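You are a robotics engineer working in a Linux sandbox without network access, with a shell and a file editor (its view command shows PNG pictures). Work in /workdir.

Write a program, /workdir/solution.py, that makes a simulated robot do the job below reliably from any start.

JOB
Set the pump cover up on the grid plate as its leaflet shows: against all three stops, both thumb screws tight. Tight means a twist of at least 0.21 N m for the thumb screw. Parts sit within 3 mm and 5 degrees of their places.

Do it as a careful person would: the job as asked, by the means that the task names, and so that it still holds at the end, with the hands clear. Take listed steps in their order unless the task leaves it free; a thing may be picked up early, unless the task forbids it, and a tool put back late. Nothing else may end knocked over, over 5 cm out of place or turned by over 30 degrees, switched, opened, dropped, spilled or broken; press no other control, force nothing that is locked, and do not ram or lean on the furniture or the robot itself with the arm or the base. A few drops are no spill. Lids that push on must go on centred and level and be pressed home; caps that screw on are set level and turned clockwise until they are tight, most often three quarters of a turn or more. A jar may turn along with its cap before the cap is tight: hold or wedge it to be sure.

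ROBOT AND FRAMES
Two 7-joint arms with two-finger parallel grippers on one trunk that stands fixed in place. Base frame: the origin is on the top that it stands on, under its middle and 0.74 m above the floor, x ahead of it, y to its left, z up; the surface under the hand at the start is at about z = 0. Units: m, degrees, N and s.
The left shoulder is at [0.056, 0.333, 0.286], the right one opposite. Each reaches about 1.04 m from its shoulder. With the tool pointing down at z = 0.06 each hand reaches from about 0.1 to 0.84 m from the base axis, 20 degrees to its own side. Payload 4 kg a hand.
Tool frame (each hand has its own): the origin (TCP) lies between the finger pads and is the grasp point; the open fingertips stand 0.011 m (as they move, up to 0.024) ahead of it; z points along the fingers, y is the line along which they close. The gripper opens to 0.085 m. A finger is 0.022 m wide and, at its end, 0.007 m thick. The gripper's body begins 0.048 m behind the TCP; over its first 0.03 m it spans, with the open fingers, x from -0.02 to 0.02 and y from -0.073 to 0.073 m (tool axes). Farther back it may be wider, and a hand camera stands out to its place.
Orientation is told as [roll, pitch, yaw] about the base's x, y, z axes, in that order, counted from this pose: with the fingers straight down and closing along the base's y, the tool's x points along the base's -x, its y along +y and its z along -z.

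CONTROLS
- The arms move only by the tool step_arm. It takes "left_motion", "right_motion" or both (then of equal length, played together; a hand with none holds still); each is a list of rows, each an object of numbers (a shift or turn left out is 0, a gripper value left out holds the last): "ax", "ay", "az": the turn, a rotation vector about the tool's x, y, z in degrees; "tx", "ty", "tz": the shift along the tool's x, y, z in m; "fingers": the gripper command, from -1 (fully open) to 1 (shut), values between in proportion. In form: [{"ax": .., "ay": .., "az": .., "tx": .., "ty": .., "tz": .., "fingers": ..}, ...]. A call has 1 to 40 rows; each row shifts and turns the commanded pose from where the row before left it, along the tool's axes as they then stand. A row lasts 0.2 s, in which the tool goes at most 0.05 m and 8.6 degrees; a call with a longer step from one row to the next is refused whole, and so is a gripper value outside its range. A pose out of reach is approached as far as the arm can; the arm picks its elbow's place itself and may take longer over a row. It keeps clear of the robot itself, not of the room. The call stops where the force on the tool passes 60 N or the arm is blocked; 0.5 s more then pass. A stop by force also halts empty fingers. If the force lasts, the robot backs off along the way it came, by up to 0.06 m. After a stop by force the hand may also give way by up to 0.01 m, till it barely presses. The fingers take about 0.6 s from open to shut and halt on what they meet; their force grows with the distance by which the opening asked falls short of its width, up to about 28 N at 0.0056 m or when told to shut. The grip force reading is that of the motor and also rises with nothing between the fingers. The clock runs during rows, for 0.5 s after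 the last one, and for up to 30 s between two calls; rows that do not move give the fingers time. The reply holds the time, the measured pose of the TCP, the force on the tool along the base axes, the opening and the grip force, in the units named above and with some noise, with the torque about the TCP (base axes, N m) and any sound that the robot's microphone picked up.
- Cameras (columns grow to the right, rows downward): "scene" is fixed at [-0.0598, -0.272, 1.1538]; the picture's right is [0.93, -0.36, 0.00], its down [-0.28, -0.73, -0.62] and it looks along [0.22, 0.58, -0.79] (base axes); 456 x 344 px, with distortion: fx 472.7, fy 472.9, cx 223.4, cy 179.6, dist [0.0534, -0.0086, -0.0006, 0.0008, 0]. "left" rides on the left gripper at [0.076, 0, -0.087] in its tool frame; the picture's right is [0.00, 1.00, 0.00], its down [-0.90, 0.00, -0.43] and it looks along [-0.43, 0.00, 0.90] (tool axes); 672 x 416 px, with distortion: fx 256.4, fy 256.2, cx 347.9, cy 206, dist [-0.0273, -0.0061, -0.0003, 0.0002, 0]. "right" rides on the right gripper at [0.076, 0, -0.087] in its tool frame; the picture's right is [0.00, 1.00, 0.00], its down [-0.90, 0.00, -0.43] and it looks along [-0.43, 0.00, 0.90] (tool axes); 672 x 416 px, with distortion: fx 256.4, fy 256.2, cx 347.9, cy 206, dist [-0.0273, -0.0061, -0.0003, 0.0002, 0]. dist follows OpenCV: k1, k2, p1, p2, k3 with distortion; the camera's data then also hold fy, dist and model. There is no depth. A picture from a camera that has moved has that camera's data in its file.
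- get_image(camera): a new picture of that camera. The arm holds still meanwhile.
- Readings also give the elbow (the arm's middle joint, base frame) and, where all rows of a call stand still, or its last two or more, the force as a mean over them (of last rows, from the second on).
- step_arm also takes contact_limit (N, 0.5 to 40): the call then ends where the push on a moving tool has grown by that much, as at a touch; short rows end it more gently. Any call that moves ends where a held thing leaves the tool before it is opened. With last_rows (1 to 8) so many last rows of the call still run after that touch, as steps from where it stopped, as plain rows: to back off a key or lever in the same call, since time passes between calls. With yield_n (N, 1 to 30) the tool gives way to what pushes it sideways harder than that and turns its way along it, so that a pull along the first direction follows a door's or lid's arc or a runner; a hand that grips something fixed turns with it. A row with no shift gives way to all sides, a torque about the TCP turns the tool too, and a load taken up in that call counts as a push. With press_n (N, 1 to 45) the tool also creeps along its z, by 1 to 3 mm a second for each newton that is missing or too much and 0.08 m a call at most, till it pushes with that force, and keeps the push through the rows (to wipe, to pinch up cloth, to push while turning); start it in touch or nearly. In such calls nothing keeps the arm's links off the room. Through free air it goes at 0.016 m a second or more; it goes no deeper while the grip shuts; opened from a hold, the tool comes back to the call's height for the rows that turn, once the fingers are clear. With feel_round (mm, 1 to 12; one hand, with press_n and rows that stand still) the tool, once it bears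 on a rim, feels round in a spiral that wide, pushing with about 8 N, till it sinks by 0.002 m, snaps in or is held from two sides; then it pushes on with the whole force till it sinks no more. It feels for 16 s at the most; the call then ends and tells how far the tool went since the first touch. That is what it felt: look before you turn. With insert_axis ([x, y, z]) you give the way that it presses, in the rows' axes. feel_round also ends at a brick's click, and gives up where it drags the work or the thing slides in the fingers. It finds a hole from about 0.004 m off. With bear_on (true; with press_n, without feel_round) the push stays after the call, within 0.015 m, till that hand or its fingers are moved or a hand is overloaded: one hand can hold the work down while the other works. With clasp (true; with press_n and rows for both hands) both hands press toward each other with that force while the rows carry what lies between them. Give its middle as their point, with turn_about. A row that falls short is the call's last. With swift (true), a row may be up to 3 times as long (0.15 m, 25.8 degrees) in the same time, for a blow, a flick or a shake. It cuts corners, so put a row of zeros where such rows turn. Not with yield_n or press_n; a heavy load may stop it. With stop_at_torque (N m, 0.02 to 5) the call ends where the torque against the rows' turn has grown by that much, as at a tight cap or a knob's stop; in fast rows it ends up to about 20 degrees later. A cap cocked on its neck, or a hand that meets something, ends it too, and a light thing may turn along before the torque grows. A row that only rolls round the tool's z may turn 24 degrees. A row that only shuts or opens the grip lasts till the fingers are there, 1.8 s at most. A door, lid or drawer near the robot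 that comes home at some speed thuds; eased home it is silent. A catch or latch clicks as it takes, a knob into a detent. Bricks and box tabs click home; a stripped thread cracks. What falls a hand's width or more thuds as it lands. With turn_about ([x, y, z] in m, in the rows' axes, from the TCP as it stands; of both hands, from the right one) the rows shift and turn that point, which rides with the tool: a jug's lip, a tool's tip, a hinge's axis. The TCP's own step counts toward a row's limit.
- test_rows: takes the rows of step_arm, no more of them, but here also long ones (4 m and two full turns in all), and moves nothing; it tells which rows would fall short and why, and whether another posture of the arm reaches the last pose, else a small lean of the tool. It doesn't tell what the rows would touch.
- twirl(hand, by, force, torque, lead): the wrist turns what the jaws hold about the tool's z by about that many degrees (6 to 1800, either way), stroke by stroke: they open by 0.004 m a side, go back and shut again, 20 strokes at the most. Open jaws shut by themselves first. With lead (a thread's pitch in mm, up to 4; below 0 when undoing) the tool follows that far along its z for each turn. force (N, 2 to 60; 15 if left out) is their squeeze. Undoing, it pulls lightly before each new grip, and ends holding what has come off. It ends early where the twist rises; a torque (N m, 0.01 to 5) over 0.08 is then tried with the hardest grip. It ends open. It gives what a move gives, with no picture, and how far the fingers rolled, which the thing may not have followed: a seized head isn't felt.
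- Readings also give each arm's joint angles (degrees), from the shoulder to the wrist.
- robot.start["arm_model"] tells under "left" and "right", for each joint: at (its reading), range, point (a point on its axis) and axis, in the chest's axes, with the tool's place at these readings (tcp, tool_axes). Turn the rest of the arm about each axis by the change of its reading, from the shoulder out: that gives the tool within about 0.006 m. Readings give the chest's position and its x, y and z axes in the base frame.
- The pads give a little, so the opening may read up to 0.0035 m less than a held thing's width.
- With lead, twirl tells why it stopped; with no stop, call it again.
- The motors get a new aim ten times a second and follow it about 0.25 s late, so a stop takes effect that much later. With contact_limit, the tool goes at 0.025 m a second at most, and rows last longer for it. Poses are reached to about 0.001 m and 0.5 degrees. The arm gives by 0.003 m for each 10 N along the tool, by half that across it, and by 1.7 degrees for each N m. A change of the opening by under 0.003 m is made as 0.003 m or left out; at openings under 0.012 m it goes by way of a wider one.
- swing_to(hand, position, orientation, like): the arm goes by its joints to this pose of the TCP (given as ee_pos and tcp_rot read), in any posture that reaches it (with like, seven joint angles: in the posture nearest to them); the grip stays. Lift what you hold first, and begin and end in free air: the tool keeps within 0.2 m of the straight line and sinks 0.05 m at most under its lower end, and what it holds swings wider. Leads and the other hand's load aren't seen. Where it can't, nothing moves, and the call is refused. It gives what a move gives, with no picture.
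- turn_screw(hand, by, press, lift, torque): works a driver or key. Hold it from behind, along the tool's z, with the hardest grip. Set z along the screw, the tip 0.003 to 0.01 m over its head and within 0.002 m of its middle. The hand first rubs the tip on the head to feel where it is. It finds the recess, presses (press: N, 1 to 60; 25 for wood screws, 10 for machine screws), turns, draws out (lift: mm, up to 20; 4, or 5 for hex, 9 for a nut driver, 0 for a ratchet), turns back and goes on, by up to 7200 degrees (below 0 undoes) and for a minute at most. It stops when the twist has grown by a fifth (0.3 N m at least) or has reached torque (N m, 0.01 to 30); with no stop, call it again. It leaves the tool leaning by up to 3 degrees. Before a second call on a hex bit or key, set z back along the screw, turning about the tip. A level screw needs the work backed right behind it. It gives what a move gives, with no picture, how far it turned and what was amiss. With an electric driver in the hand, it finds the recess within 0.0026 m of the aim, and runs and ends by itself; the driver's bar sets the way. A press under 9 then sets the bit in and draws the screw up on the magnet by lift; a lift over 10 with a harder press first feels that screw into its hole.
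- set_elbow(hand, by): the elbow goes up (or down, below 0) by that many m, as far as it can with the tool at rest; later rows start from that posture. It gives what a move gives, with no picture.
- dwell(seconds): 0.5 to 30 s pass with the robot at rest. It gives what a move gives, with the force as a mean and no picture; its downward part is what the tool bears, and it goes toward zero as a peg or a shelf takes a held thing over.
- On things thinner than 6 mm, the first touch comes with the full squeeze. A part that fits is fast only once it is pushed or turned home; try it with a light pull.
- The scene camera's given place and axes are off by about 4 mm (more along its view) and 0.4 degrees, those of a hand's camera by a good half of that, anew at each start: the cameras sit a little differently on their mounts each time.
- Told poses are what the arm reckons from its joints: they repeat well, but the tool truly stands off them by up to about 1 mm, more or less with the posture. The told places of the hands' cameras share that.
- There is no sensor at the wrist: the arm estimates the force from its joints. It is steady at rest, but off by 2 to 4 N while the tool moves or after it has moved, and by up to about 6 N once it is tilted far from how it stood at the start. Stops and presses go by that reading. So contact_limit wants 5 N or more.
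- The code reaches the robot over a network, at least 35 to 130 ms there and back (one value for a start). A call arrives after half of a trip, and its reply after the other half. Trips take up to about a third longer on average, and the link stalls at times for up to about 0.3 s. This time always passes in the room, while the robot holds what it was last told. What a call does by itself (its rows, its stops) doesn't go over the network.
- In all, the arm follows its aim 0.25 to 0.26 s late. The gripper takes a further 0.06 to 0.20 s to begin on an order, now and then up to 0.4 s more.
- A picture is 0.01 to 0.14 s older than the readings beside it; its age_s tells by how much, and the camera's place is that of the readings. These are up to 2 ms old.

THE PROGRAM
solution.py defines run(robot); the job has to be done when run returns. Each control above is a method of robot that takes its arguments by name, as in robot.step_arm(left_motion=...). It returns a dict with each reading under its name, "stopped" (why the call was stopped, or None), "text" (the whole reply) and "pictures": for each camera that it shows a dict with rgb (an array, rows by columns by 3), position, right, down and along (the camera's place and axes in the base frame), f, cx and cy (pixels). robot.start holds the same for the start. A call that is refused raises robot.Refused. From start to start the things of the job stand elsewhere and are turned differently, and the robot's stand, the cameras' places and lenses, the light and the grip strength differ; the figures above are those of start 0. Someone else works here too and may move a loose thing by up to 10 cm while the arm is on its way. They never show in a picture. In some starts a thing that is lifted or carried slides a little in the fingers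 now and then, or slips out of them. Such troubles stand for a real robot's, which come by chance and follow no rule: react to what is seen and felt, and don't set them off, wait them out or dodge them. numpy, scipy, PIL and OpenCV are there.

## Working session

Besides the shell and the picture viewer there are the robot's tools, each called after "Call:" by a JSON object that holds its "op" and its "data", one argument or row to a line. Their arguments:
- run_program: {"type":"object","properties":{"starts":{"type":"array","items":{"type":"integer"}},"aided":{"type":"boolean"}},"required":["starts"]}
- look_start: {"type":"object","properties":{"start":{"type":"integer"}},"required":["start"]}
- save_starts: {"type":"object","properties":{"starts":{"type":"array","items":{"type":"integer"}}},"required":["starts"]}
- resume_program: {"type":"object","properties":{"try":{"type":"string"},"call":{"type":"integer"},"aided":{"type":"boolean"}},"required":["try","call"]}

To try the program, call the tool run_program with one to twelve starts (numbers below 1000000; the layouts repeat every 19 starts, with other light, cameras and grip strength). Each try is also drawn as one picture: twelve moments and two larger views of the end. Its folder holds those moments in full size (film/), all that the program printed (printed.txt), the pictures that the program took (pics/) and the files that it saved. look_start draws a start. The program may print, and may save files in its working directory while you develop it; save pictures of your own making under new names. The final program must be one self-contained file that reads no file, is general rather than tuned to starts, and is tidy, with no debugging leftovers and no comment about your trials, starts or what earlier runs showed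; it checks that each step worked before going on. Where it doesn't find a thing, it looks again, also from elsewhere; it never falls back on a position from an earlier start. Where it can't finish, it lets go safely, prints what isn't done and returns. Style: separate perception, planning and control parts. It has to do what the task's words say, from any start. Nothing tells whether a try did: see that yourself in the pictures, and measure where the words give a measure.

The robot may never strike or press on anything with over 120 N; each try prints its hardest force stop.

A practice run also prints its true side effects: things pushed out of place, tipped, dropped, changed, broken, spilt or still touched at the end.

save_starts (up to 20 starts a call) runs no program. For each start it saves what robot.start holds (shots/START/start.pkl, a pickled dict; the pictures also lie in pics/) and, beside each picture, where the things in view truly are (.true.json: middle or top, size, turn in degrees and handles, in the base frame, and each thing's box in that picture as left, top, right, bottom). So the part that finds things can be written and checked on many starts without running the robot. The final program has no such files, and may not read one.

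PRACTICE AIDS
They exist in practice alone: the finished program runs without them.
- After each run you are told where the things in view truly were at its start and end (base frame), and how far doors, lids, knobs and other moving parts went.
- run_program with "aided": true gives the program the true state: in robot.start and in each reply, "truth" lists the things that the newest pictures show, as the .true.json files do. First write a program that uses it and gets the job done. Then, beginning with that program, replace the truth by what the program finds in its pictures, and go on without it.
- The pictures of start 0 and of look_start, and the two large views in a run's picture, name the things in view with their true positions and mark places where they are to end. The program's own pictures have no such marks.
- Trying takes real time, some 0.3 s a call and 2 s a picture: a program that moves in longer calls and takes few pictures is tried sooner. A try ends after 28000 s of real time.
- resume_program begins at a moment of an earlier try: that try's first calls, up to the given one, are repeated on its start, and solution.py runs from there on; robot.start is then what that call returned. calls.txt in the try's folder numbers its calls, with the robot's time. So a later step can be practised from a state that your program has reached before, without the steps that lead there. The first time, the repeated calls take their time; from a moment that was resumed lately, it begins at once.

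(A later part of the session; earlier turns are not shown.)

```bash
cd /workdir; cat src/00_head.py src/10_kit.py src/22_parts.py
```

```text
"""Sets the pump cover up on the grid plate, as its leaflet shows."""
import copy
import itertools
from collections import Counter
from contextlib import suppress
from dataclasses import dataclass, replace
from functools import cached_property, lru_cache

import cv2
import numpy as np
from scipy import ndimage
from scipy.optimize import least_squares
from scipy.spatial import ConvexHull
from scipy.spatial.transform import Rotation

# ======================================================================================
# Geometry
# ======================================================================================

UP = np.array([0.0, 0.0, 1.0])
TOOL_DOWN = np.diag([-1.0, 1.0, -1.0])


def unit(v):
    v = np.asarray(v, float)
    return v / np.maximum(np.linalg.norm(v, axis=-1, keepdims=True), 1e-12)


def rotation(vector):
    return Rotation.from_rotvec(vector).as_matrix()


def rotation_vector(matrix):
    return Rotation.from_matrix(matrix).as_rotvec()


def euler_angles(R):
    """Roll, pitch and yaw in degrees."""
    return np.degrees([np.arctan2(R[2, 1], R[2, 2]), -np.arcsin(R[2, 0].clip(-1, 1)), np.arctan2(R[1, 0], R[0, 0])]).tolist()


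def turn_about(axis, angle):
    """Rotations about the coordinate axis with that index, for an array of angles."""
    angle = np.asarray(angle, float)
    i, j = (axis + 1) % 3, (axis + 2) % 3
    matrix = np.zeros(angle.shape + (3, 3))
    matrix[..., axis, axis] = 1.0
    matrix[..., i, i] = matrix[..., j, j] = np.cos(angle)
    matrix[..., j, i] = np.sin(angle)
    matrix[..., i, j] = -np.sin(angle)
    return matrix


def wrap(angle, period=2 * np.pi):
    return (angle + period / 2) % period - period / 2


def angle_between(a, b):
    return float(np.arccos(np.clip(unit(a) @ unit(b), -1.0, 1.0)))


def ramp(x, low, high):
    """0 at low and beyond it, 1 at high and beyond it."""
    return np.clip((x - low) / (high - low), 0, 1)


def box_skin(low, high, spacing):
    """Points on the faces of a box."""
    ticks = [np.linspace(a, b, int(np.ceil((b - a) / spacing)) + 1) for a, b in zip(low, high)]
    points = np.stack(np.meshgrid(*ticks), -1).reshape(-1, 3)
    return points[(np.isclose(points, low) | np.isclose(points, high)).any(1)]


@dataclass(frozen=True, eq=False)
class Pose:
    """A place and an orientation; `a * b` chains poses and `a(points)` carries points."""
    p: np.ndarray
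    R: np.ndarray

    def __mul__(self, other):
        return Pose(self.p + self.R @ other.p, self.R @ other.R)

    def __call__(self, points):
        return np.asarray(points, float) @ self.R.T + self.p

    def inverse(self):
        return Pose(-self.R.T @ self.p, self.R.T)

    def shifted(self, by):
        return Pose(self.p + by, self.R)

    def nudged(self, twist):
        """Shifted by the first three numbers, and turned about its place by the last three."""
        return Pose(self.p + twist[:3], rotation(twist[3:6]) @ self.R)

    @property
    def axis(self):
        return self.R[:, 2]

    @property
    def yaw(self):
        return float(np.arctan2(self.R[1, 0], self.R[0, 0]))


def level_pose(x, y, z, yaw=0.0):
    return Pose(np.array([x, y, z], float), turn_about(2, yaw))


ORIGIN = level_pose(0, 0, 0)


def tool_turn(yaw, lean=0.0):
    """The tool pointing down; a lean above zero tips it about its y with the camera up."""
    return turn_about(2, yaw) @ TOOL_DOWN @ turn_about(1, lean)


# ======================================================================================
# The kit and its leaflet. Lengths are in metres, but shapes are given in millimetres.
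# The plate's frame lies at its middle hole, on its top, with x to the right and y away from
# the yellow stripe. A round part's frame lies at its lower tip, with z along it.
# ======================================================================================

MM = 0.001
PITCH = 0.030
PLATE_TOP = 0.016
GRID = [(u, v) for u in range(-3, 4) for v in range(-2, 3)]
INSERTS = [(-2, 0), (2, 0)]
HOLE_RADIUS = 0.004
PEG_LENGTH = 0.013


def hole_point(hole):
    return np.array([hole[0] * PITCH, hole[1] * PITCH, 0.0])


GRID_POINTS = np.array([hole_point(hole) for hole in GRID])


def lathe(*rings, at=(0, 0), sides=32):
    """The corners of a convex solid made of rings, each given as (height, radius)."""
    turn = np.arange(sides) * 2 * np.pi / sides
    return MM * np.concatenate([
        np.column_stack([at[0] + r * np.cos(turn), at[1] + r * np.sin(turn), np.full(sides, z)])
        for z, r in rings])


def slab(xs, ys, zs, rounding):
    """The corners of a block whose upright edges are rounded."""
    return np.concatenate([
        lathe((zs[0], rounding), (zs[1], rounding), at=(x, y), sides=12)
        for x in (xs[0] + rounding, xs[1] - rounding) for y in (ys[0] + rounding, ys[1] - rounding)])


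@dataclass(frozen=True, eq=False)
class Kind:
    """One sort of part: its convex pieces in its own paint and in bare metal, and its holes."""
    name: str
    paint: str
    painted: list
    bare: list = ()
    holes: list = ()        # (x, y, z, radius) of each mouth
    flat: bool = False      # lies on its face; all others are round
    lying: float = 90.0     # its tilt when it lies on the bench
    facets: int = 0         # turns about z that look the same; 0 for any

    @property
    def pieces(self):
        return [*self.painted, *self.bare]

    @cached_property
    def corners(self):
        return np.concatenate(self.pieces)

    @cached_property
    def middle(self):
        """The middle of its painted bulk."""
        hulls = [ConvexHull(piece) for piece in self.painted]
        return np.average([(h.min_bound + h.max_bound) / 2 for h in hulls], 0, [h.volume for h in hulls])

    @cached_property
    def planes(self):
        """For each piece, the planes of its faces."""
        return [np.unique(ConvexHull(piece).equations.round(6), axis=0) for piece in self.pieces]

    @cached_property
    def skin(self):
        """Points spread closely over its surface."""
        points = []
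        for piece, planes in zip(self.pieces, self.planes):
            inner = piece.mean(0)
            rays = box_skin(piece.min(0), piece.max(0), 0.0014) - inner
            reach = rays @ planes[:, :3].T / -(planes[:, 3] + planes[:, :3] @ inner)
            points.append(inner + rays / reach.max(1, keepdims=True))
        return np.concatenate(points)

    def some_skin(self, count):
        return self.skin[np.random.default_rng(0).permutation(len(self.skin))[:count]]


PEG = lathe((0, 3.1), (0.7, 3.7), (13, 3.7))
REST = Kind("rest", "blue", [lathe((13, 9.8), (32, 9.8), (33, 8.8))], [PEG])
STOP = Kind("stop", "red", [lathe((13, 7.9), (48.2, 7.9), (51, 5.1))], [PEG])
POST = Kind("heel post", "green", [lathe((13, 8.9), (40.3, 8.9), (41, 8.2))],
            [PEG, lathe((41, 3.7), (50.5, 3.7), (52, 2.4))])
TOWER = Kind("tower", "black", [lathe((13, 7.9), (17, 7.9)), lathe((17, 4.9), (55, 4.9)),
                                lathe((54.5, 8), (59.5, 15), (75, 15), (81, 8), sides=6)],
             [PEG], lying=84.0, facets=6)
SCREW = Kind("thumb screw", "gold", [lathe((46, 7.9), (57, 7.9)), lathe((57, 14), (68.2, 14), (69, 13.4))],
             [lathe((0, 2.8), (1, 3.6), (46, 3.8))], lying=80.0)
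STRAP = Kind("strap", "orange", [slab((-31.8, 39.9), (-10, 10), (0, 11.8), 2)],
             holes=[(0, 0, 12, 4.5), (30, 0, 12, 4)], flat=True, facets=1)
COVER = Kind("cover", "grey", [slab((-51, 51), (-41.6, 51.4), (0, 8.5), 7.5), lathe((8, 17), (34, 16.5)),
                               lathe((8, 9), (17, 9), at=(25.8, -28))],
             holes=[(0, 0, 33.6, 9.2), (25.8, -28, 17, 5)]
             + [(x, y, 8.5, 2.8) for x in (-43, 43) for y in (-33.75, 43.3)], flat=True, facets=1)
PLATE = Kind("plate", "grey", [slab((-110, 110), (-80, 80), (-16, 0), 4),
                               slab((-135, 135), (-12, 12), (-16, -8), 1)], flat=True, facets=1)
HOLDERS = [Kind("holder", "grey", [slab((-48, 48), (-85, 85), (0, top), 5)], flat=True, facets=2,
                holes=[(x, y, top, 4) for x in (-28, 28) for y in (-62, 0, 62)]) for top in (20, 24)]
COUNTS = {REST: 3, STOP: 3, POST: 2, COVER: 1, STRAP: 2, SCREW: 2, TOWER: 2}


@dataclass(eq=False)
class Part:
    kind: Kind
    pose: Pose

    @property
    def middle(self):
        return self.pose(self.kind.middle)

    @property
    def pieces(self):
        return [self.pose(piece) for piece in self.kind.pieces]

    def gaps(self, points):
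        """About how far points lie from each piece; below zero, how deep in it."""
        local = self.pose.inverse()(points)
        return np.array([(local @ planes[:, :3].T + planes[:, 3]).max(-1) for planes in self.kind.planes])

    def covers(self, points, gap):
        """Which points lie within about that gap of the part."""
        return self.gaps(points).min(0) < gap

    def lies_under(self, other, gap):
        """Whether the other part is in the way of lifting this one."""
        points = other.pose(other.kind.some_skin(300))
        points = points[np.linalg.norm((points - self.middle)[:, :2], axis=1) < 0.08]
        return bool(self.covers(points - np.arange(0.005, 0.09, 0.005)[:, None, None] * UP, gap).any())


@dataclass(frozen=True, eq=False)
class Seat:
    """Where a part belongs, in the plate's frame."""
    kind: Kind
    hole: tuple
    height: float = -PEG_LENGTH
    yaw: float = 0.0
    play: float = 0.004     # how far off a seated part may seem to be, with two degrees for each millimetre

    def __str__(self):
        return f"{self.kind.name} at hole {self.hole}"

    @property
    def pose(self):
        return level_pose(*hole_point(self.hole)[:2], self.height, self.yaw)


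REST_TOP, POST_SHOULDER, SCREW_TRAVEL = 0.020, 0.028, 0.006
LEAFLET = ([Seat(REST, hole) for hole in ((-1, 1), (-1, -1), (1, 0))]
           + [Seat(STOP, hole) for hole in ((-2, 1), (-1, 2), (1, 2))]
           + [Seat(POST, hole) for hole in ((-3, 0), (3, 0))]
           + [Seat(COVER, (0, 0), REST_TOP, play=0.003)]
           + [Seat(STRAP, hole, POST_SHOULDER, yaw, play=0.002) for hole, yaw in zip(INSERTS, (np.pi, 0.0))]
           + [Seat(SCREW, hole, 0.0) for hole in INSERTS]
           + [Seat(TOWER, hole) for hole in ((-3, 2), (3, 2))])
COVER_SEAT, = (seat for seat in LEAFLET if seat.kind is COVER)
SCREW_SEATS = [seat for seat in LEAFLET if seat.kind is SCREW]
# Where each stop meets the cover: the point on the cover, the way to the stop, and the gap
# that is left there between a cover and a stop that both stand exactly over their holes.
STOP_CONTACTS = [((-.0515, .03, 0), (-1, 0, 0), .0005), ((-.03, .0518, 0), (0, 1, 0), .0002),
                 ((.03, .0518, 0), (0, 1, 0), .0002)]
SPARE_HOLES = [(-3, -2), (3, -2), (-2, -2), (2, -2), (0, -2)]

# The work place, in the plate's frame: two walls, and a row of leaflets that lean back.
LEFT_WALL, BACK_WALL, FRONT_EDGE, TAPE = -0.38, 0.42, -0.39, 0.32
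LEAFLET_FOOT, LEAFLET_LEFT, LEAFLET_TOP, LEAFLET_SLOPE = 0.222, -0.23, 0.27, np.radians(57.0)


def room_heights(plate, points):
    """How high the walls and the leaflets stand over points of the bench."""
    u, v, _ = np.moveaxis(plate.inverse()(points), -1, 0)
    leaflet = np.clip((v - LEAFLET_FOOT) * np.tan(LEAFLET_SLOPE), 0, LEAFLET_TOP) * (u > LEAFLET_LEFT)
    return np.where((u < LEFT_WALL) | (v > BACK_WALL), np.inf, leaflet)


def wall_gaps(plate, points):
    """How far points are from the walls and the leaflets."""
    u, v, _ = np.moveaxis(plate.inverse()(points), -1, 0)
    z = points[..., 2]
    face = (LEAFLET_FOOT - v) * np.sin(LEAFLET_SLOPE) + z * np.cos(LEAFLET_SLOPE)
    beside = np.hypot(np.maximum(LEAFLET_LEFT - u, 0), np.maximum(face, 0))
    leaflet = np.maximum(np.where(beside > 0, beside, face), z - LEAFLET_TOP)
    return np.minimum(leaflet, np.minimum(u - LEFT_WALL, BACK_WALL - v))


def behind_leaflet(plate, points, places):
    """Which points are hidden by the leaflets from these places: their sight passes under the slope."""
    start, end = plate.inverse()(points), plate.inverse()(places)
    share = (LEAFLET_LEFT + 0.015 - start[..., :1]) / np.maximum(end[..., :1] - start[..., :1], 1e-6)
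    _, v, z = np.moveaxis(start + np.clip(share, 0, 1) * (end - start), -1, 0)
    return (share[..., 0] < 1) & (z + PLATE_TOP < (v - LEAFLET_FOOT - 0.005) * np.tan(LEAFLET_SLOPE))


# ======================================================================================
# Perception: fitting a part's shape to pictures
# ======================================================================================

@dataclass
class Outline:
    """Points on the edges that a part shows in a view, with the normals that lead off it. At an
    edge of a glossy flank, the flank's width in pixels is given; elsewhere that is infinite."""
    points: np.ndarray
    pixels: np.ndarray
    normals: np.ndarray
    bare: np.ndarray
    flank: np.ndarray
    shown: float


def trace(corners, pixels, spacing):
    """Evenly spaced points round a convex figure: their places, pixels and outward normals."""
    order = cv2.convexHull(pixels.astype(np.float32), returnPoints=False)[:, 0]
    corners, pixels = corners[order], pixels[order]
    steps = np.roll(pixels, -1, 0) - pixels
    lengths = np.maximum(np.linalg.norm(steps, axis=1), 1e-6)
    normals = steps[:, ::-1] * [1, -1] / lengths[:, None]
    ends = np.cumsum(lengths)
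    at = np.arange(0, ends[-1], max(spacing, ends[-1] / 150))
    i = np.searchsorted(ends, at)
    share = (1 - (ends[i] - at) / lengths[i])[:, None]
    points = corners[i] + share * (np.roll(corners, -1, 0) - corners)[i]
    return points, pixels[i] + share * steps[i], normals[i], (normals, (normals * pixels).sum(1))


def beyond(figure, pixels):
    """How far pixels lie outside a traced figure."""
    sides, limits = figure[-1]
    return (pixels @ sides.T - limits).max(1)


def near_end(kind, piece, pose, view):
    """The end of a round piece that faces a view from about along its axis, or else None. In such
    a view its flank mirrors what is round it, and shows little of its paint."""
    facing = unit(view.pose.p - pose(piece.mean(0))) @ pose.axis
    if kind.flat or abs(facing) < 0.85:
        return None
    heights = piece[:, 2] * np.sign(facing)
    return piece[heights > heights.max() - 0.0065]


def outline(kind, pose, view, with_bare=False, spacing=2.0):
    def traced(piece, spacing=spacing):
        return trace(pose(piece), view.pixels(pose(piece)), spacing)

    figures, rows = [traced(piece) for piece in kind.pieces], []
    depths = [np.linalg.norm(pose(piece.mean(0)) - view.pose.p) for piece in kind.pieces]
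    for i, piece in enumerate(kind.pieces if with_bare else kind.painted):
        points, pixels, normals, _ = figures[i]
        bare, flank = i >= len(kind.painted), np.full(len(points), np.inf)
        end = None if bare else near_end(kind, piece, pose, view)
        if end is not None:
            width = beyond(traced(end), pixels)
            flank[width > 1.0] = width[width > 1.0]
< truncated lines 375-465 >
...[0][:, 2].mean() - height))
    shapes += [(lathe((z, r), at=(x, y), sides=12), 3) for x, y, z, r in kind.holes]
    figures = [view.pixels(pose(piece)) for piece, _ in shapes]
    spread = np.concatenate(figures)
    low, high = (np.clip(edge, 0, view.lens.shape[::-1]).astype(int) for edge in (spread.min(0), spread.max(0) + 2))
    if (high <= low).any():
        return 0.0, 0.0
    window = np.s_[low[1]:high[1], low[0]:high[0]]
    canvas = np.zeros_like(view.free[window])
    for figure, (_, value) in zip(figures, shapes):
        cv2.fillConvexPoly(canvas, cv2.convexHull(((figure - low) * 8).astype(np.int32)), value, shift=3)
    canvas *= view.free[window]
    paint, bench = view.paints[kind.paint][window] / 255, view.paints["bench"][window] / 255
    canvas[(canvas == 4) & (paint > 0.5)] = 1
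    core = cv2.erode((canvas == 1).astype(np.uint8), np.ones((3, 3), np.uint8), borderValue=0) > 0
    area = ((2 * paint - 1)[core].sum() + (0.4 - 1.4 * paint - 0.8 * bench)[canvas == 2].sum()
            + 2 * (1 - 2 * paint)[canvas == 3].sum())
    return area / view.scale(pose(kind.middle)) ** 2, min(area / (core.sum() + 5), 1.2)


def most_of(values):
    """The mean of the better two thirds, which allows for some views being blocked."""
    values = sorted(value for value in values if value is not None)
    return float(np.mean(values[len(values) // 3:])) if values else 0.0


def agreement(kind, pose, views, **options):
    return most_of(support(kind, pose, view, **options) for view in views)


def filling(kind, pose, views):
    return most_of(likeness(kind, pose, view)[1] for view in views)


def around(point, span=0.03):
    return point + [(span, 0, 0), (-span, 0, 0), (0, span, 0), (0, -span, 0), (0, 0, 0.03)]


def best_views(views, point, count):
    """Views that show a point from near by and from different sides."""
    worth = {view: view.sees(around(point)).mean() ** 3 * ramp(unit(view.pose.p - point)[2], 0.2, 0.5)
             / np.linalg.norm(view.pose.p - point) for view in views if view.sees(point)}
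    chosen = []
    while worth and len(chosen) < count:
        chosen.append(max(worth, key=worth.get))
        del worth[chosen[-1]]
        for view in worth:
            worth[view] *= 0.4 + 0.6 * ramp(angle_between(view.pose.p - point, chosen[-1].pose.p - point), 0, 0.6)
    return chosen


def centred(kind, point, R):
    return Pose(point - R @ kind.middle, R)


def tilt_of(pose):
    return float(np.degrees(angle_between(pose.axis, UP)))


def resting_tilts(kind):
    """The tilts at which a part rests on a level face, each with how far a fit may be off it."""
    if kind.flat:
        return [(0.0, 7)] + [(90.0, 7)] * (kind is STRAP)
    return [(0.0, 6), (kind.lying, 4)] + [(180.0, 6)] * (kind is not POST)


def oddness(kind, pose):
    """How unlikely it is for a part to be at rest in this pose."""
    tilt, lowest = tilt_of(pose), pose(kind.corners)[:, 2].min()
    if tilt < 12 and not kind.flat:
        astray = max(-lowest, lowest - 0.024, 0)
    else:
        astray = min(abs(lowest - level) + 0.002 * (level > 0) for level in (0, PLATE_TOP, .02, .024, .036, .044))
    leaning = tilt > 0.5 if kind.flat else all(abs(tilt - resting) > 0.5 for resting, _ in resting_tilts(kind))
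    teetering = not kind.flat and min(tilt, 180 - tilt) < 25
    return leaning * (0.12 + 0.1 * teetering) + max(astray - 0.0015, 0) / 0.025


def merit(kind, pose, views):
    """How well a pose explains the views."""
    worth = 0.6 * agreement(kind, pose, views) + 0.4 * filling(kind, pose, views) - oddness(kind, pose)
    if kind.bare and tilt_of(pose) > 45:
        worth += (0.6 if kind is SCREW else 0.2) * (agreement(kind, pose, views, bare=True) - 0.6)
    return worth


def level_across(pose):
    return unit(np.cross(UP, pose.axis) + [1e-9, 0, 0])


def tilted(kind, pose, tilt):
    return centred(kind, pose(kind.middle), rotation(level_across(pose) * np.radians(tilt - tilt_of(pose))) @ pose.R)


def fit_resting(kind, pose, views, tilt, reaches):
    """The best pose at a given tilt."""
    across = level_across(pose)
    frame = np.column_stack([across, np.cross(UP, across), UP])
    turns = [1e-4, 0.3 if kind is TOWER and 45 < tilt < 135 else 1e-4, 0.4]
    return fit(kind, tilted(kind, pose, tilt), views, reaches, [.01, .01, .01, *turns], frame)


def refine(kind, pose, views, reaches=FINE):
    """The best pose near a rough one; it is level where the part seems to rest on something level."""
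    if kind is TOWER:
        pose = max((fit(kind, Pose(pose.p, pose.R @ turn_about(2, spin)), views, reaches)
                    for spin in np.radians([0, 20, 40])), key=lambda spun: agreement(kind, spun, views))
    starts = [pose]
    if kind is SCREW and 45 < tilt_of(pose) < 135:
        starts += [tilted(kind, pose, tilt_of(pose) + change) for change in (-18, -9, 9, 18)]
    free = max((fit(kind, start, views, reaches) for start in starts), key=lambda p: merit(kind, p, views))
    tilt, leeway = min(resting_tilts(kind), key=lambda pair: abs(pair[0] - tilt_of(free)))
    fits = [fit_resting(kind, start, views, tilt, FINE) for start in (free, pose)]
    fits += [free] * (abs(tilt_of(free) - tilt) > leeway / 2)
    return max(fits, key=lambda candidate: merit(kind, candidate, views))


def right_way_round(kind, pose, views):
    """Of a part whose paint looks alike from both ends, the pose that the rest of it bears out."""
    if kind not in (REST, STOP, POST, STRAP):
        return pose
    swapped = centred(kind, pose(kind.middle), pose.R @ turn_about(2 if kind.flat else 1, np.pi))
    return max(pose, refine(kind, swapped, views), key=lambda candidate: merit(kind, candidate, views))


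# ======================================================================================
# Perception: finding the parts
# ======================================================================================

BENCH_LOW, BENCH_HIGH = np.array([LEFT_WALL, FRONT_EDGE, -PLATE_TOP]), np.array([TAPE + 0.1, BACK_WALL, 0.08])
SURE = 0.5


class Votes:
    """For the cells of a box over the bench, which share of the views show each paint there."""
    CELL = 0.004

    def __init__(self, views, plate, low=BENCH_LOW, high=BENCH_HIGH):
        low, high = np.maximum(low, BENCH_LOW), np.minimum(high, BENCH_HIGH)
        ticks = [np.arange(a + self.CELL / 2, b, self.CELL) for a, b in zip(low, high)]
        self.plate, self.cells = plate, plate(np.stack(np.meshgrid(*ticks, indexing="ij"), -1))
        flat = self.cells.reshape(-1, 3)
        counts = np.zeros((len(PAINTS), len(flat)), np.uint8)
        open_air = np.flatnonzero(room_heights(plate, flat) < flat[:, 2] + 0.025)
        for view in views:
            near = open_air[((flat[open_air] - view.pose.p) ** 2).sum(1) < 0.6 ** 2]
            near = near[~behind_leaflet(plate, flat[near], view.pose.p)]
            counts[sample(view.labels, view.pixels(flat[near]), cv2.INTER_NEAREST), near] += 1
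        self.counts = counts.reshape((-1,) + self.cells.shape[:3])
        self.seen = self.counts[1:].sum(0, dtype=np.uint8)

    def share(self, paint):
        count = self.counts[PAINTS.index(paint)].astype(np.float32)
        return (count >= 2) * count / (self.seen + np.float32(0.5))

    def blobs(self, kind):
        """Places where a part of this kind may be, the likeliest first. The cover shows by its bore."""
        solid = ramp(self.share("black" if kind is COVER else kind.paint), 0.3, 0.85)
        dense = ndimage.gaussian_filter(solid, 1.5, mode="constant")
        dense -= 1.5 * ndimage.uniform_filter(solid, (17, 17, 3))
        if kind is COVER:
            dense *= ramp(ndimage.uniform_filter(self.share("grey")[..., :2].mean(-1), 17), 0.2, 0.5)[..., None]
        span = 9 if kind is STRAP else 5
        for _ in range(24 if kind is TOWER else 8):
            peak = np.unravel_index(dense.argmax(), dense.shape)
            if dense[peak] < 0.05:
                return
            box = tuple(slice(max(i - span, 0), i + span + 1) for i in peak)
            yield np.average(self.cells[box].reshape(-1, 3), 0, solid[box].ravel() ** 2 + 1e-9)
            apart = np.linalg.norm((self.cells[box[:2]] - self.cells[peak])[..., :2], axis=-1)
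            dense[box[:2]] *= apart > span * self.CELL


def guesses(kind, point):
    """Rough poses for a part whose paint was seen round a point."""
    if kind is COVER:
        base = 0.0 if point[2] < 0.045 else point[2] - 0.03
        return [level_pose(*point[:2], base, yaw) for yaw in np.radians(range(0, 360, 12))]
    if kind is STRAP:
        yaws = turn_about(2, np.radians(range(0, 180, 15)))
        tips = [turn_about(axis, np.radians(tip)) for axis, tip in ((0, 90), (0, 45), (0, -45), (1, 25), (1, -25))]
        return ([centred(kind, point + along * R[:, 0], R) for R in yaws for along in (-0.012, 0, 0.012)]
                + [centred(kind, point, R @ tip) for R in yaws for tip in tips])
    ends = 180 if kind in (REST, STOP, POST) else 360
    tilts = [kind.lying] + [45, 130] * (kind in (SCREW, TOWER))
    turns = [turn_about(2, yaw) @ turn_about(1, tilt) for yaw in np.radians(range(0, ends, 30)) for tilt in np.radians(tilts)]
    bulk = np.array([0, 0, 0.067]) if kind is TOWER else kind.middle
    return [Pose(point - R @ bulk, R) for R in [np.eye(3), *turns] + [turn_about(1, np.pi)] * (kind is not POST)]


def buried(kind, pose, blocks):
    """The share of a part that a pose would put inside the plate or a holder, other than in a hole."""
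    if tilt_of(pose) < 15 and not kind.flat:
        return 0.0
    return sum(block.covers(pose(kind.some_skin(200)), -0.002).mean() for block in blocks)


def grounded(kind, pose):
    """A part that lies about as low as the bench is laid exactly on it."""
    lowest = pose(kind.corners)[:, 2].min()
    return pose.shifted(-lowest * UP) if abs(lowest) < 0.0035 and (kind.flat or tilt_of(pose) > 45) else pose


def leaning_in_hole(pose, plate):
    """A screw that seems to stand upright just beside a hole of the plate in fact leans in it."""
    head = pose(SCREW.middle)
    way = min(head - plate(GRID_POINTS), key=np.linalg.norm)
    if tilt_of(pose) < 12 and 0.0025 < np.linalg.norm(way[:2]) < 0.01:
        return centred(SCREW, head, rotation(np.cross(pose.axis, unit(way))) @ pose.R)
    return pose


def identify(kind, point, views, blocks, expected=()):
    """The best pose for a part of this kind near a point, and how well it explains the views."""
    def worth(pose):
        return merit(kind, pose, views) - 3 * buried(kind, pose, blocks)

    views = best_views(views, point, 4)
    if len(views) < 2:
        return None, 0.0
    rough = sorted((pose for pose in guesses(kind, point) if buried(kind, pose, blocks) < 0.15 or kind.flat),
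                   key=lambda pose: -most_of(likeness(kind, pose, view)[0] for view in views))
    if filling(kind, rough[0], views) < 0.05:
        return None, 0.0
    tilts = [round(tilt_of(pose)) for pose in rough]
    rough = [pose for i, pose in enumerate(rough) if tilts[:i].count(tilts[i]) < 3]
    poses = [fit_resting(kind, pose, views, tilt_of(pose), COARSE) for pose in rough]
    poses = sorted((pose for pose in poses if agreement(kind, pose, views) > 0.35), key=worth)
    poses = poses[-2:] + [pose for pose in poses[:-2] if kind is STRAP and tilt_of(pose) < 1][-1:]
    poses = [right_way_round(kind, refine(kind, pose, views, COARSE[2:] + FINE[1:]), views)
             for pose in [*poses, *expected]]
    return max(((grounded(kind, pose), worth(pose)) for pose in poses), key=lambda pair: pair[1], default=(None, 0.0))


def find_parts(kind, votes, views, blocks, known):
    """The parts of a kind that the views show, apart from known ones, each with its merit."""
    taken, found = [part for part in known if part.kind is kind], []
    for point in votes.blobs(kind):
        if not any(part.covers(point, 0.003) for part in taken):
            in_sight = [view for view in views if not behind_leaflet(votes.plate, point, view.pose.p)]
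            pose, sureness = identify(kind, point, in_sight, blocks)
            if sureness > SURE and not any(part.covers(pose(kind.middle), 0.002) for part in taken):
                taken.append(Part(kind, pose))
                found.append((sureness, taken[-1]))
    return found


def between_pads(kind, held):
    """A part's pose in the tool frame once the pads have centred it and laid it along themselves."""
    if kind is STRAP:
        normal = held.R[:, np.abs(held.R[1]).argmax()]
        R = rotation(np.cross(normal, [0, np.sign(normal[1]), 0])) @ held.R
        return centred(kind, held(kind.middle) * [1, 0, 1], R)
    along = held.axis
    if abs(along[1]) > 0.7:
        return held
    R = rotation(np.cross(along, unit(along * [1, 0, 1]))) @ held.R
    nearest = held.p - along * (held.p @ along) if kind is not COVER else held.p
    return Pose(nearest * [1, 0, 1] + R @ held.R.T @ (held.p - nearest), R)


def in_hand(kind, held, view, downs):
    """A held part's pose in the tool frame, or None if the view does not show it there. One view
    can't tell depth, so the part is only taken to have slid in one of the ways that were down while
    it was carried. A flat part, whose outline tells more, may also have swung between the pads."""
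    def fitted(shift, swing, spread, frame=np.eye(3)):
        start = view.tool * Pose(shift, turn_about(1, swing)) * held
        pose = fit(kind, start, [view], COARSE[2:] + FINE, spread, view.tool.R @ frame)
        moved = np.linalg.norm(pose(kind.middle) - (view.tool * held)(kind.middle))
        return (support(kind, pose, view) or 0.0) + 0.5 * likeness(kind, pose, view)[1] - 10 * moved - 0.1 * bool(swing), pose

    view = view if kind is TOWER else view.with_free(np.ones_like(view.free))
    across = np.array([0.0, 1.0, 0.0])
    fits = [] if len(downs) else [fitted(np.zeros(3), 0.0, HELD_FAST)]
    for down in (unit(down * [1, 0, 1]) for down in downs):
        frame = np.column_stack([np.cross(across, down), across, down])
        fits += [fitted(by * down, 0.0, SLIDING, frame) for by in np.arange(0, 0.015, 0.0035)]
        if kind.flat and max(worth for worth, _ in fits) < 1.0:
            fits += [fitted(by * down, swing, SWINGING, frame)
                     for by in (0, 0.005) for swing in np.radians([-30, -18, -6, 6, 18, 30])]
    worth, pose = max(fits, key=lambda pair: pair[0])
    return view.tool.inverse() * pose if worth > 0.3 else None


def still_there(kind, pose, views):
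    """The pose of a part that is thought to be about here, or None if the views don't bear that out."""
    spins = np.radians([0, -20, 20] if kind is TOWER else [0])
    fits = [fit(kind, Pose(pose.p, pose.R @ turn_about(2, spin)), views, COARSE[1:] + FINE + FINE[1:], SET_DOWN)
            for spin in spins]
    pose = max(fits, key=lambda fitted: agreement(kind, fitted, views))
    return pose if filling(kind, pose, views) + agreement(kind, pose, views) > 0.8 else None
```

```bash
cd /workdir; cat src/26_bench.py src/54_job.py
```

```text
# ======================================================================================
# Perception: what is known of the bench
# ======================================================================================

def misfit(kind, pose, wanted):
    """How far a pose is from a wanted one: the shift of its middle, and its turn in degrees."""
    turn = angle_between(pose.axis, wanted.axis)
    if kind.facets:
        turn = max(turn, abs(wrap((wanted.inverse() * pose).yaw, 2 * np.pi / kind.facets)))
    return pose(kind.middle) - wanted(kind.middle), np.degrees(turn)


def bearing_on_stops(cover):
    """How far a cover, given in the plate's frame, presses each stop back. The stops have play in
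    their holes: a little is needed to be sure of touching them, and much would make them lean."""
    return np.array([(cover(point) - point) @ way - gap for point, way, gap in STOP_CONTACTS])


def against_stops(cover, leeway=0.0):
    bearing = bearing_on_stops(cover)
    return bearing.min() > 0.00015 - leeway and bearing.max() < 0.0015 + leeway


class Bench:
    """The plate, and everything that has been seen on it and round it."""

    def __init__(self, plate):
        self.plate = plate
        self.parts, self.holders = [], []
        self.clutter = Clutter(plate)

    @property
    def blocks(self):
        return [Part(PLATE, self.plate), *self.holders]

    def part_in(self, seat):
        """The part that sits in this seat, or None. A strap with its screw through it can't be far off."""
        pinned = seat.kind is STRAP and self.part_in(SCREW_SEATS[INSERTS.index(seat.hole)])
        play = 0.006 if pinned else seat.play
        low = -0.003 - SCREW_TRAVEL * (seat.kind is SCREW)
        for part in self.parts:
            if part.kind is seat.kind:
                shift, turn = misfit(part.kind, part.pose, self.plate * seat.pose)
                if np.linalg.norm(shift[:2]) < play and low < shift[2] < 0.003 and turn < 2 * play / MM:
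                    return part
        return None

    def first_gap(self):
        """The first seat in the leaflet's order that is not filled, or None."""
        return next((seat for seat in LEAFLET if not self.part_in(seat)), None)

    def cover_on_rests(self):
        """The cover if it lies on its rests, near enough to its place to be slid there; else None."""
        for part in self.parts:
            if part.kind is COVER:
                shift, turn = misfit(COVER, part.pose, self.plate * COVER_SEAT.pose)
                if np.linalg.norm(shift) < 0.012 and abs(shift[2]) < 0.002 and turn < 12 and tilt_of(part.pose) < 3:
                    return part
        return None

    def screwed_down(self, seat):
        return self.plate.inverse()(self.part_in(seat).pose.p)[2] < 0.002 - SCREW_TRAVEL

    def movable(self):
        """All parts but those in the seats before the first gap."""
        done = list(itertools.takewhile(bool, map(self.part_in, LEAFLET)))
        return [part for part in self.parts if part not in done]

    def loose(self):
        seated = [self.part_in(seat) for seat in LEAFLET]
        return [part for part in self.parts if part not in seated]

    def missing(self):
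        """How many of each kind have not been found."""
        short = {kind: count - sum(part.kind is kind for part in self.parts) for kind, count in COUNTS.items()}
        return {kind: count for kind, count in short.items() if count > 0}

    def doubt(self, part):
        """The things beyond the tape belong to another job, so a part there has to show more plainly."""
        return 0.2 * (self.plate.inverse()(part.middle)[0] > TAPE + 0.015)

    def search(self, views, votes):
        """Adds the likeliest of the missing parts."""
        for kind, count in self.missing().items():
            found = find_parts(kind, votes, views, self.blocks, self.parts)
            found.sort(key=lambda pair: self.doubt(pair[1]) - pair[0])
            self.parts += [part for _, part in found[:count]]

    def search_near(self, views, point, reach=0.12):
        centre = self.plate.inverse()(point) * [1, 1, 0]
        self.search(views, Votes(views, self.plate, centre - reach, centre + reach))

    def take_stock(self, views):
        """Starts afresh from views of the whole bench, keeping only the parts that are in their seats."""
        loose = self.loose()
        self.parts = [part for part in self.parts if part not in loose]
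        votes = Votes(views, self.plate)
        self.holders = find_holders(votes, views, self.plate)
        self.search(views, votes)
        self.clutter = Clutter(self.plate)
        for view in views:
            self.clutter.add(view, self.parts + self.holders)

    def shows(self, view, part):
        """Whether a view has a plain sight of where a part is thought to be."""
        points = part.pose(part.kind.some_skin(24))
        if (view.sees(points) & ~behind_leaflet(self.plate, points, view.pose.p)).mean() < 0.9 or view.scale(part.middle) < 750:
            return False
        lines = unit(view.pose.p - points) * np.arange(0.012, 0.15, 0.006)[:, None, None] + points
        others = [other for other in self.parts + self.holders
                  if other is not part and np.linalg.norm(other.middle - part.middle) < 0.2]
        hidden = np.any([other.covers(lines, 0.001).any(0) for other in others], 0)
        return np.mean(hidden) < 0.3 and unit(view.pose.p - part.middle)[2] > 0.6

    def review(self, views):
        """Forgets the loose parts that the views show to have gone, and returns them."""
        gone = []
        for part in self.loose():
            shares = [likeness(part.kind, part.pose, view)[1] for view in views if self.shows(view, part)]
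            if shares and max(shares) < -0.4:
                gone.append(part)
        self.forget(*gone)
        return gone

    def remeasure(self, part, views):
        """Brings a seated part's pose up to date if enough of it shows, and forgets it if it has gone."""
        views = [view.facing(part, self.parts) for view in views]
        views = [view for view in views if support(part.kind, part.pose, view) is not None]
        if len(views) < 2:
            return
        pose = still_there(part.kind, part.pose, views)
        worth = merit(part.kind, pose, views) if pose else 0.0
        if worth < 0.75:
            other, sureness = identify(part.kind, part.middle, views, self.blocks, [part.pose])
            pose = other if sureness > max(SURE, worth + 0.1) else pose
        if pose:
            part.pose = pose
        elif filling(part.kind, part.pose, views) < 0:
            self.forget(part)

    def forget(self, *parts):
        self.parts = [part for part in self.parts if part not in parts]

    def obstacles(self, without):
        """Points on everything but these parts."""
        things = [thing for thing in self.parts + self.blocks if thing not in without]
        strange = self.clutter.tops()[:, None] + flat_grid(*[np.array([-MM, 0, MM])] * 2, 0.0).reshape(-1, 3)
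        return np.concatenate([thing.pose(thing.kind.skin) for thing in things] + [strange.reshape(-1, 3)])


# ======================================================================================
# The job
# ======================================================================================

class Job:
    """Works through the leaflet, always at the first step that is not done."""
    MOST_STEPS, MOST_TRIES = 120, 20

    def __init__(self, rig):
        self.rig = rig
        self.lookout = Lookout(rig)
        self.bench = self.lookout.bench
        self.setbacks, self.tries = [], Counter()
        self.transfer = None
        self.threaded, self.tight = set(), set()
        self.checked_for = None     # the seat that the set-up under it was last looked over for
        self.clamped = self.finished = False

    def planner(self, arms=None):
        spaces = {arm: self.rig.work_space(arm) for arm in arms or self.lookout.plates}
        return Planner(self.bench, spaces, self.setbacks)

    def attempt(self, task):
        self.tries[task] += 1
        if self.tries[task] > self.MOST_TRIES:
            raise Failure(f"no way was found to {task}")

    def sighted(self, move):
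        """The move as it is best made once its part has been seen from near by, or None if things
        are not as they were thought to be."""
        rig, arm, part, stance = self.rig, move.arm, move.part, move.pick
        rig.call_on(arm)
        hover = rig.hover_posture(arm, stance.stand_off, stance.posture)
        views = self.lookout.close_views(arm, part.middle, 1 if tilt_of(part.pose) < 10 else 2,
                                         [(stance.stand_off * CAMERA_IN_TOOL).p], hover)
        if not self.bench.review(views):
            arm.open_to(stance.opening)
            if not any(view.sees(part.middle) for view in views):
                views = self.lookout.tour(arm, [hover])
            rig.come_down_to(arm, stance.stand_off, stance.posture)
            if self.lookout.confirm(part, views + [arm.picture()]):
                final = self.planner([arm]).transfer(part, [move.goal])
                return final if final and rig.can_carry(final) else None
        self.lookout.search(arm, part.middle)
        return None

    def free_hand(self):
        transfer, self.transfer = self.transfer, None
        if transfer and transfer.arm.load:
            transfer.put_back()

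    def make(self, move):
        """Makes a move; after a setback, frees the hand and finds out how things stand."""
        arm = move.arm
        try:
            final = self.sighted(move)
            if final:
                self.transfer = Transfer(self.lookout, final)
                self.transfer.carry_out()
                self.transfer = None
            else:
                self.setbacks.append((arm, move.pick.tool))
        except (Setback, ValueError) as setback:
            print(f"Setback: {setback}.")
            self.setbacks += [(arm, move.pick.tool), (arm, move.place.tool)]
            if self.transfer:
                self.bench.forget(move.part)
                with suppress(Setback):
                    self.free_hand()
                self.lookout.find_again(arm)

    def fill(self, seat):
        """Takes the next step towards filling a seat. A screw that is in the way is undone first."""
        task = f"bring the {seat} into place"
        self.attempt(task)
        if seat is not self.checked_for:
            self.checked_for = None
        move = self.planner().towards(seat)
        if move is None:
            self.tries[task] += 3
            self.lookout.survey()
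            return
        for screw in SCREW_SEATS:
            if screw in self.threaded and move.part is self.bench.part_in(screw):
                self.turn(screw, -WHOLE_THREAD)
                self.threaded.discard(screw)
                self.inspect()
                return
        self.make(move)

    def turn(self, seat, degrees):
        """Turns a thumb screw that far, or until it is tight."""
        grip = self.bench.plate.inverse()(self.bench.part_in(seat).pose.p)[2] + SCREW_GRIP_HEIGHT
        stance = self.planner().upright_over(self.bench.plate(seat.pose(grip * UP)), np.radians(STROKE) * np.sign(degrees))
        self.threaded.add(seat)
        self.tight.discard(seat)
        if work_screw(self.lookout, *stance, degrees):
            self.tight.add(seat)

    def inspect(self):
        self.lookout.inspect(min(self.lookout.plates, key=lambda arm: arm.pose.p[2]))

    def clamp(self):
        """Looks the set-up over, and takes the next step towards a cover that is clamped against its stops."""
        bench = self.bench
        self.attempt("clamp the cover")
        self.inspect()
        if not all(map(bench.part_in, LEAFLET[:LEAFLET.index(SCREW_SEATS[-1]) + 1])):
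            return
        self.tight = {seat for seat in self.tight if bench.screwed_down(seat)}
        leeway = 0.0004 if self.tight else 0.0001
        if self.tries["reseat"] < 3 and not against_stops(bench.plate.inverse() * bench.part_in(COVER_SEAT).pose, leeway):
            self.tries["reseat"] += 1
            for seat in filter(bench.screwed_down, SCREW_SEATS):
                self.turn(seat, -360)
            self.fill(COVER_SEAT)
        elif self.tight == set(SCREW_SEATS):
            self.clamped = True
        else:
            for seat in 2 * SCREW_SEATS:
                self.turn(seat, WHOLE_THREAD)

    def advance(self):
        gap = self.bench.first_gap()
        if gap and gap.kind in (COVER, SCREW) and gap is not self.checked_for:
            self.attempt(f"check the set-up under the {gap}")
            self.inspect()
            self.checked_for = gap
        elif gap and gap.kind is not TOWER:
            self.clamped = False
            self.fill(gap)
        elif not self.clamped:
            self.clamp()
        elif gap:
            self.fill(gap)
        else:
            self.attempt("check the set-up")
            self.inspect()
            self.finished = not self.bench.first_gap()

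    def work(self):
        self.lookout.survey()
        for _ in range(self.MOST_STEPS):
            try:
                self.advance()
            except (Setback, ValueError) as setback:
                print(f"Setback: {setback}.")
            if self.finished:
                return
        raise Failure("it took too many steps")

    def report(self):
        """Prints what is left to do."""
        empty = [str(seat) for seat in LEAFLET if not self.bench.part_in(seat)]
        loose = [str(seat) for seat in SCREW_SEATS if seat not in self.tight]
        for heading, seats in (("Not in place", empty), ("Not tight", loose)):
            if seats:
                print(f"{heading}: {', '.join(seats)}.")


def run(robot):
    rig, job = Rig(robot), None
    try:
        job = Job(rig)
        job.work()
        print("The pump cover is set up.")
    except Exception as failure:
        print(f"The pump cover is not set up: {failure}.")
        if job:
            job.report()
    with suppress(Setback):
        if job:
            job.free_hand()
    for arm in rig.arms:
        with suppress(Setback):
            rig.park(arm)
```

```bash
cd /workdir; cat src/50_look.py src/52_hand.py
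```

```text
# ======================================================================================
# Control: looking
# ======================================================================================

class Lookout:
    """Moves the cameras about, and keeps the knowledge of the bench up to date."""

    def __init__(self, rig):
        self.rig = rig
        self.chance = np.random.default_rng(1)
        self.plates = {}        # the plate's pose as each arm has it
        rig.plate = self.first_sight_of_plate()
        self.bench = Bench(rig.plate)

    def first_sight_of_plate(self):
        rig, pictures = self.rig, self.rig.robot.start["pictures"]
        scene = Camera(pictures["scene"])
        views = [View(arm.camera, pictures[arm.side], arm.pose, arm.opening) for arm in rig.arms]
        plate = find_plate(views + [View(scene, pictures["scene"])])
        for arm in rig.arms:
            if plate is None:
                with suppress(Setback):
                    rig.park(arm)
                views.append(arm.picture())
                plate = find_plate(views + [View(scene, rig.call("get_image", camera="scene")["pictures"]["scene"])])
        if plate is None:
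            raise Failure("the grid plate was not found")
        return plate

    def tour(self, arm, postures):
        views = []
        for posture in postures:
            with suppress(Setback):
                self.rig.travel_to(arm, [posture])
                views.append(arm.picture())
        return views

    def calibrate(self, arm, views):
        """Finds how an arm's camera sits on it, and where exactly the plate lies."""
        rough = self.rig.plate
        if not self.plates:
            rough = find_plate(views, rough.p[:2] - 0.22, rough.p[:2] + 0.22) or rough
        sightings = [(view, *measure_grid(view, rough, 0.008)) for view in views]
        sightings = [sighting for sighting in sightings if len(sighting[1]) >= 8]
        if len(sightings) >= 2:
            arm.camera.mount, self.plates[arm] = calibrate(sightings, rough)
            arm.camera.white = plate_colour([view for view, _, _ in sightings], self.plates[arm])
            self.rig.plate = self.bench.plate = self.plates[arm]

    def survey(self):
        """Looks the whole bench over; the first time, each camera is also calibrated on the plate."""
        rig, views, earlier = self.rig, [], []
        points = rig.plate(flat_grid(np.arange(-.365, .36, .03), np.arange(-.33, .4, .03), 0)).reshape(-1, 3)
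        points = points[room_heights(rig.plate, points) == 0]
        feet = np.array([MAST_BALLS[0, :2]] + [arm.chain.base[:2] for arm in rig.arms])
        points = points[np.linalg.norm(points[:, None, :2] - feet, axis=-1).min(1) > 0.06]
        for arm in sorted(rig.arms, key=lambda arm: abs(np.linalg.norm(arm.chain.base - rig.plate.p) - 0.45)):
            with suppress(Setback):
                rig.call_on(arm)
            postures = survey_postures(rig.space(arm), arm.camera, arm.posture, points, 2.5, earlier, self.chance)
            taken = self.tour(arm, postures)
            if arm not in self.plates:
                taken += self.tour(arm, plate_postures(rig.space(arm), arm.posture, rig.plate, self.chance))
                self.calibrate(arm, taken)
            views += taken
        self.bench.take_stock(views)

    def close_views(self, arm, point, count, earlier=(), then=None, span=0.03):
        """New views of a point, each from another side than those before it."""
        views, things = [], self.bench.parts + self.bench.holders
        for _ in range(count):
            places = [*earlier, *(view.pose.p for view in views)]
            with suppress(Setback):
                self.rig.travel_to(arm, close_postures(self.rig.space(arm), arm.camera, arm.posture,
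                                                       arm.posture if then is None else then,
                                                       point, span, places, things, self.chance))
                views.append(arm.picture())
        return views

    def confirm(self, part, views):
        """Brings a part's pose up to date from close views, and forgets whatever they show to have gone.
        Returns whether all is as it was thought to be."""
        bench = self.bench
        pose, sureness = identify(part.kind, part.middle, [view.facing(part, bench.parts) for view in views],
                                  bench.blocks, [part.pose])
        others = [other for other in bench.parts if other is not part and other.kind is part.kind]
        if (sureness > SURE + bench.doubt(part)
                and not any(other.covers(pose(part.kind.middle), 0.002) for other in others)):
            part.pose = leaning_in_hole(pose, bench.plate) if part.kind is SCREW else pose
        else:
            bench.forget(part)
        return not bench.review(views) and part in bench.parts

    def search(self, arm, point):
        """Looks round a point for what has changed; if a part is still missing, looks everywhere."""
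        views = self.close_views(arm, point * [1, 1, 0] + 0.02 * UP, 3, span=0.08)
        self.bench.review(views)
        self.bench.search_near(views, point)
        if self.bench.missing():
            self.survey()

    def find_again(self, arm):
        """Looks for a part that has left this arm's hand, and for what it may have disturbed."""
        point = arm.pose.p + STAND_OFF * arm.pose.axis
        if np.linalg.norm((point - self.bench.plate.p)[:2]) < 0.2:
            self.inspect(arm)
        if self.bench.missing():
            self.search(arm, point)

    def against_plate(self, arm, view):
        """A view of the plate, freed of the arm's errors by the holes that show in it."""
        return view.moved(self.bench.plate * relocate_plate(view, self.plates[arm]).inverse())

    def inspect(self, arm):
        """Measures the parts in their seats anew, and looks for those that have left them."""
        bench = self.bench
        self.rig.call_on(arm)
        arm.open_to(FULL_OPENING)
        views = [self.against_plate(arm, view) for view in self.close_views(arm, bench.plate(0.03 * UP), 4, span=0.09)]
        if len(views) < 2:
            raise Setback("the plate could not be looked over")
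        for seat in reversed(LEAFLET):
            part = bench.part_in(seat)
            if part:
                bench.remeasure(part, views)
        bench.review(views)
        bench.search_near(views, bench.plate.p, 0.16)

    def set_down_pose(self, arm, part):
        """Where a picture shows the part that the arm has just set down, or None."""
        view = self.against_plate(arm, arm.picture())
        return still_there(part.kind, part.pose, [view.facing(part, self.bench.parts)])


# ======================================================================================
# Control: handling the parts
# ======================================================================================

HOVER = {STRAP: 0.024, SCREW: 0.054, COVER: 0.032}
PEG_HOVER = 0.026
COVER_CLEAR, COVER_HOME = np.array([0.002, -0.002, 0.0]), np.array([-0.0012, 0.0009, 0.0])
SCREW_PITCH, SCREW_TORQUE, WHOLE_THREAD, STROKE = 1.25, 0.33, 2400, 120
SCREW_GRIP_HEIGHT = 0.077


class Transfer:
    """Carries out one move, from the grip on its part to the look at where that has ended."""

    def __init__(self, lookout, move):
        self.lookout, self.rig, self.bench = lookout, lookout.rig, lookout.bench
        self.move, self.arm, self.part, self.kind = move, move.arm, move.part, move.part.kind
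        self.hover = HOVER.get(self.kind, PEG_HOVER)

    def carry_out(self):
        arm, stance = self.arm, self.move.pick
        arm.open_to(stance.opening)
        self.rig.come_down_to(arm, stance.stand_off, stance.posture)
        if self.move.goal.seat and self.part is self.bench.cover_on_rests():
            self.seat_cover(relocate_plate(arm.picture(), self.lookout.plates[arm]))
        else:
            self.grip(stance.part_pose, stance.opening)
            self.lift()
            self.place()

    def holding(self):
        return -0.0065 < self.arm.opening - self.move.width < 0.003

    def let_go(self, opening):
        arm = self.arm
        arm.open_to(opening)
        arm.load = None
        arm.glide(arm.aim.shifted(-STAND_OFF * arm.aim.axis), pace=0.015)

    def look_at_load(self, downs=()):
        """Measures how the part sits in the fingers. One that is only laid aside need not show."""
        arm, view = self.arm, self.arm.picture()
        if not self.holding():
            raise Setback(f"the fingers do not hold the {self.kind.name}")
        askew = self.kind is SCREW and arm.opening > self.move.width + 0.0009
        held = in_hand(self.kind, arm.load.pose, view, downs)
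        if held and not askew:
            arm.load = Part(self.kind, held)
        elif self.move.goal.seat:
            raise Setback(f"the {self.kind.name} is not in the fingers as it should be")
        return view

    def grip(self, part_pose, opening):
        """Goes in from the stand-off and takes hold."""
        arm, stance = self.arm, self.move.pick
        try:
            if arm.feel(part_pose * stance.part_pose.inverse() * stance.tool) > 0.003:
                raise Setback(f"the hand met something on its way to a {self.kind.name}")
            arm.open_to(0.0)
            arm.load = Part(self.kind, between_pads(self.kind, arm.pose.inverse() * part_pose))
            self.look_at_load()
        except Setback:
            self.let_go(opening)
            raise

    def lift(self):
        """Draws the part out of its place; one that does not come easily is left there."""
        arm, stance, gripped = self.arm, self.move.pick, self.arm.aim
        out = stance.part_pose.axis if tilt_of(stance.part_pose) < 15 else UP
        if arm.feel(gripped.shifted(0.03 * out), 0.0, force=16.0) > 0.004 or not self.holding():
            if self.holding():
                arm.feel(gripped)
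            self.let_go(stance.opening)
            raise Setback(f"a {self.kind.name} was not lifted")

    def tool_for(self, plate, offset):
        """The tool pose that brings the load to its goal, for this pose of the plate."""
        goal = plate * self.bench.plate.inverse() * self.move.place.part_pose
        return goal.shifted(plate.R @ offset) * self.arm.load.pose.inverse()

    def lower(self, tool, into_hole):
        """Sets the load down, feeling for the hole if it lands on the rim. Returns whether it got
        there, allowing for a slide between the pads."""
        arm = self.arm
        short = arm.feel(tool.shifted(-0.001 * UP), self.hover)
        for _ in range(2 * into_hole):
            if short > 0.0035:
                arm.press(-UP, 10.0, feel_round=4)
                if arm.pose.p[2] < tool.p[2] - 0.006:
                    return False
                short = arm.feel(arm.aim.shifted((tool.p[2] - 0.001 - arm.aim.p[2]) * UP))
        return short < 0.007

    def place(self):
        """Carries the load to its goal and sets it down. A screw gets one try only: where it misses its
        hole it swings between the pads, which its round head does not show."""
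        arm, stance, seat = self.arm, self.move.place, self.move.goal.seat
        offset = COVER_CLEAR * (seat is COVER_SEAT)
        plate = self.lookout.plates[arm]
        downs = [-tool.R[2] for tool in (self.move.pick.tool, stance.tool)]
        downs = downs[:1 + (angle_between(*downs) > 0.3)]
        for _ in range(1 if self.kind is SCREW else 3):
            self.rig.come_down_to(arm, self.tool_for(plate, offset).shifted((self.hover + 0.008) * UP), stance.posture)
            plate = relocate_plate(self.look_at_load(downs), self.lookout.plates[arm])
            tool = self.tool_for(plate, offset)
            if angle_between(tool.axis, stance.tool.axis) > np.radians(20):
                break
            arm.glide(tool.shifted((self.hover - 0.004) * UP))
            if self.lower(tool, into_hole=seat not in (None, COVER_SEAT)):
                return self.seat_cover(plate) if seat is COVER_SEAT else self.release(plate)
            arm.glide(arm.aim.shifted((tool.p[2] + self.hover - arm.aim.p[2]) * UP), pace=0.008)
        raise Setback(f"a {self.kind.name} did not go into its place")

    def release(self, plate):
        """Lets go, and looks where the part has ended."""
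        arm, part = self.arm, self.part
        pose = self.bench.plate * plate.inverse() * arm.pose * arm.load.pose
        part.pose = pose.shifted((self.move.place.part_pose.p[2] - pose.p[2]) * UP)
        self.let_go(self.move.place.opening)
        pose = self.lookout.set_down_pose(arm, part)
        if pose is None:
            raise Setback(f"a {self.kind.name} did not stay where it was put")
        part.pose = pose

    def seat_cover(self, plate):
        """Slides the cover over its rests until it bears on all three stops."""
        arm = self.arm
        for _ in range(4):
            if arm.load is None:
                self.grip(plate * self.bench.plate.inverse() * self.part.pose, self.move.place.opening)
            arm.settle(self.tool_for(plate, COVER_HOME))
            self.release(plate)
            if against_stops(self.bench.plate.inverse() * self.part.pose):
                return
        raise Setback("the cover does not stay against its stops")

    def put_back(self):
        """Sets whatever is still in the fingers down where it came from, or else where the hand is."""
        arm, stance = self.arm, self.move.pick
        with suppress(Setback):
            if arm.opening > 0.004:
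                self.rig.come_down_to(arm, stance.tool.shifted((self.hover + 0.015) * UP), stance.posture)
        with suppress(Setback):
            if arm.opening > 0.004:
                arm.feel(arm.aim.shifted((stance.tool.p[2] - 0.003 - arm.aim.p[2]) * UP), self.hover)
        self.let_go(stance.opening)


def work_screw(lookout, arm, tool, back, posture, degrees):
    """Turns a thumb screw with the hand straight over it, until it has gone that far, is tight or has
    come off. Returns whether it came tight. Short strokes from one turn of the hand keep the elbow in."""
    rig, way = lookout.rig, float(np.sign(degrees))
    rig.call_on(arm)
    arm.open_to(0.04)
    rig.come_down_to(arm, tool.nudged(back), posture)
    tool = relocate_plate(arm.picture(), lookout.plates[arm]) * lookout.bench.plate.inverse() * tool
    stopped = None
    if arm.feel(tool) < 0.003:
        for turned in np.arange(0, degrees, way * STROKE):
            arm.glide(tool.shifted(-turned / 360 * SCREW_PITCH * MM * UP))
            stopped = arm.twirl(by=way * STROKE, force=25, lead=way * SCREW_PITCH,
                                torque=SCREW_TORQUE if way > 0 else 2 * SCREW_TORQUE)
            if stopped:
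                break
    arm.open_to(0.04)
    arm.glide(arm.aim.nudged(back), pace=0.012)
    return way > 0 and "torque asked for" in (stopped or "")
```

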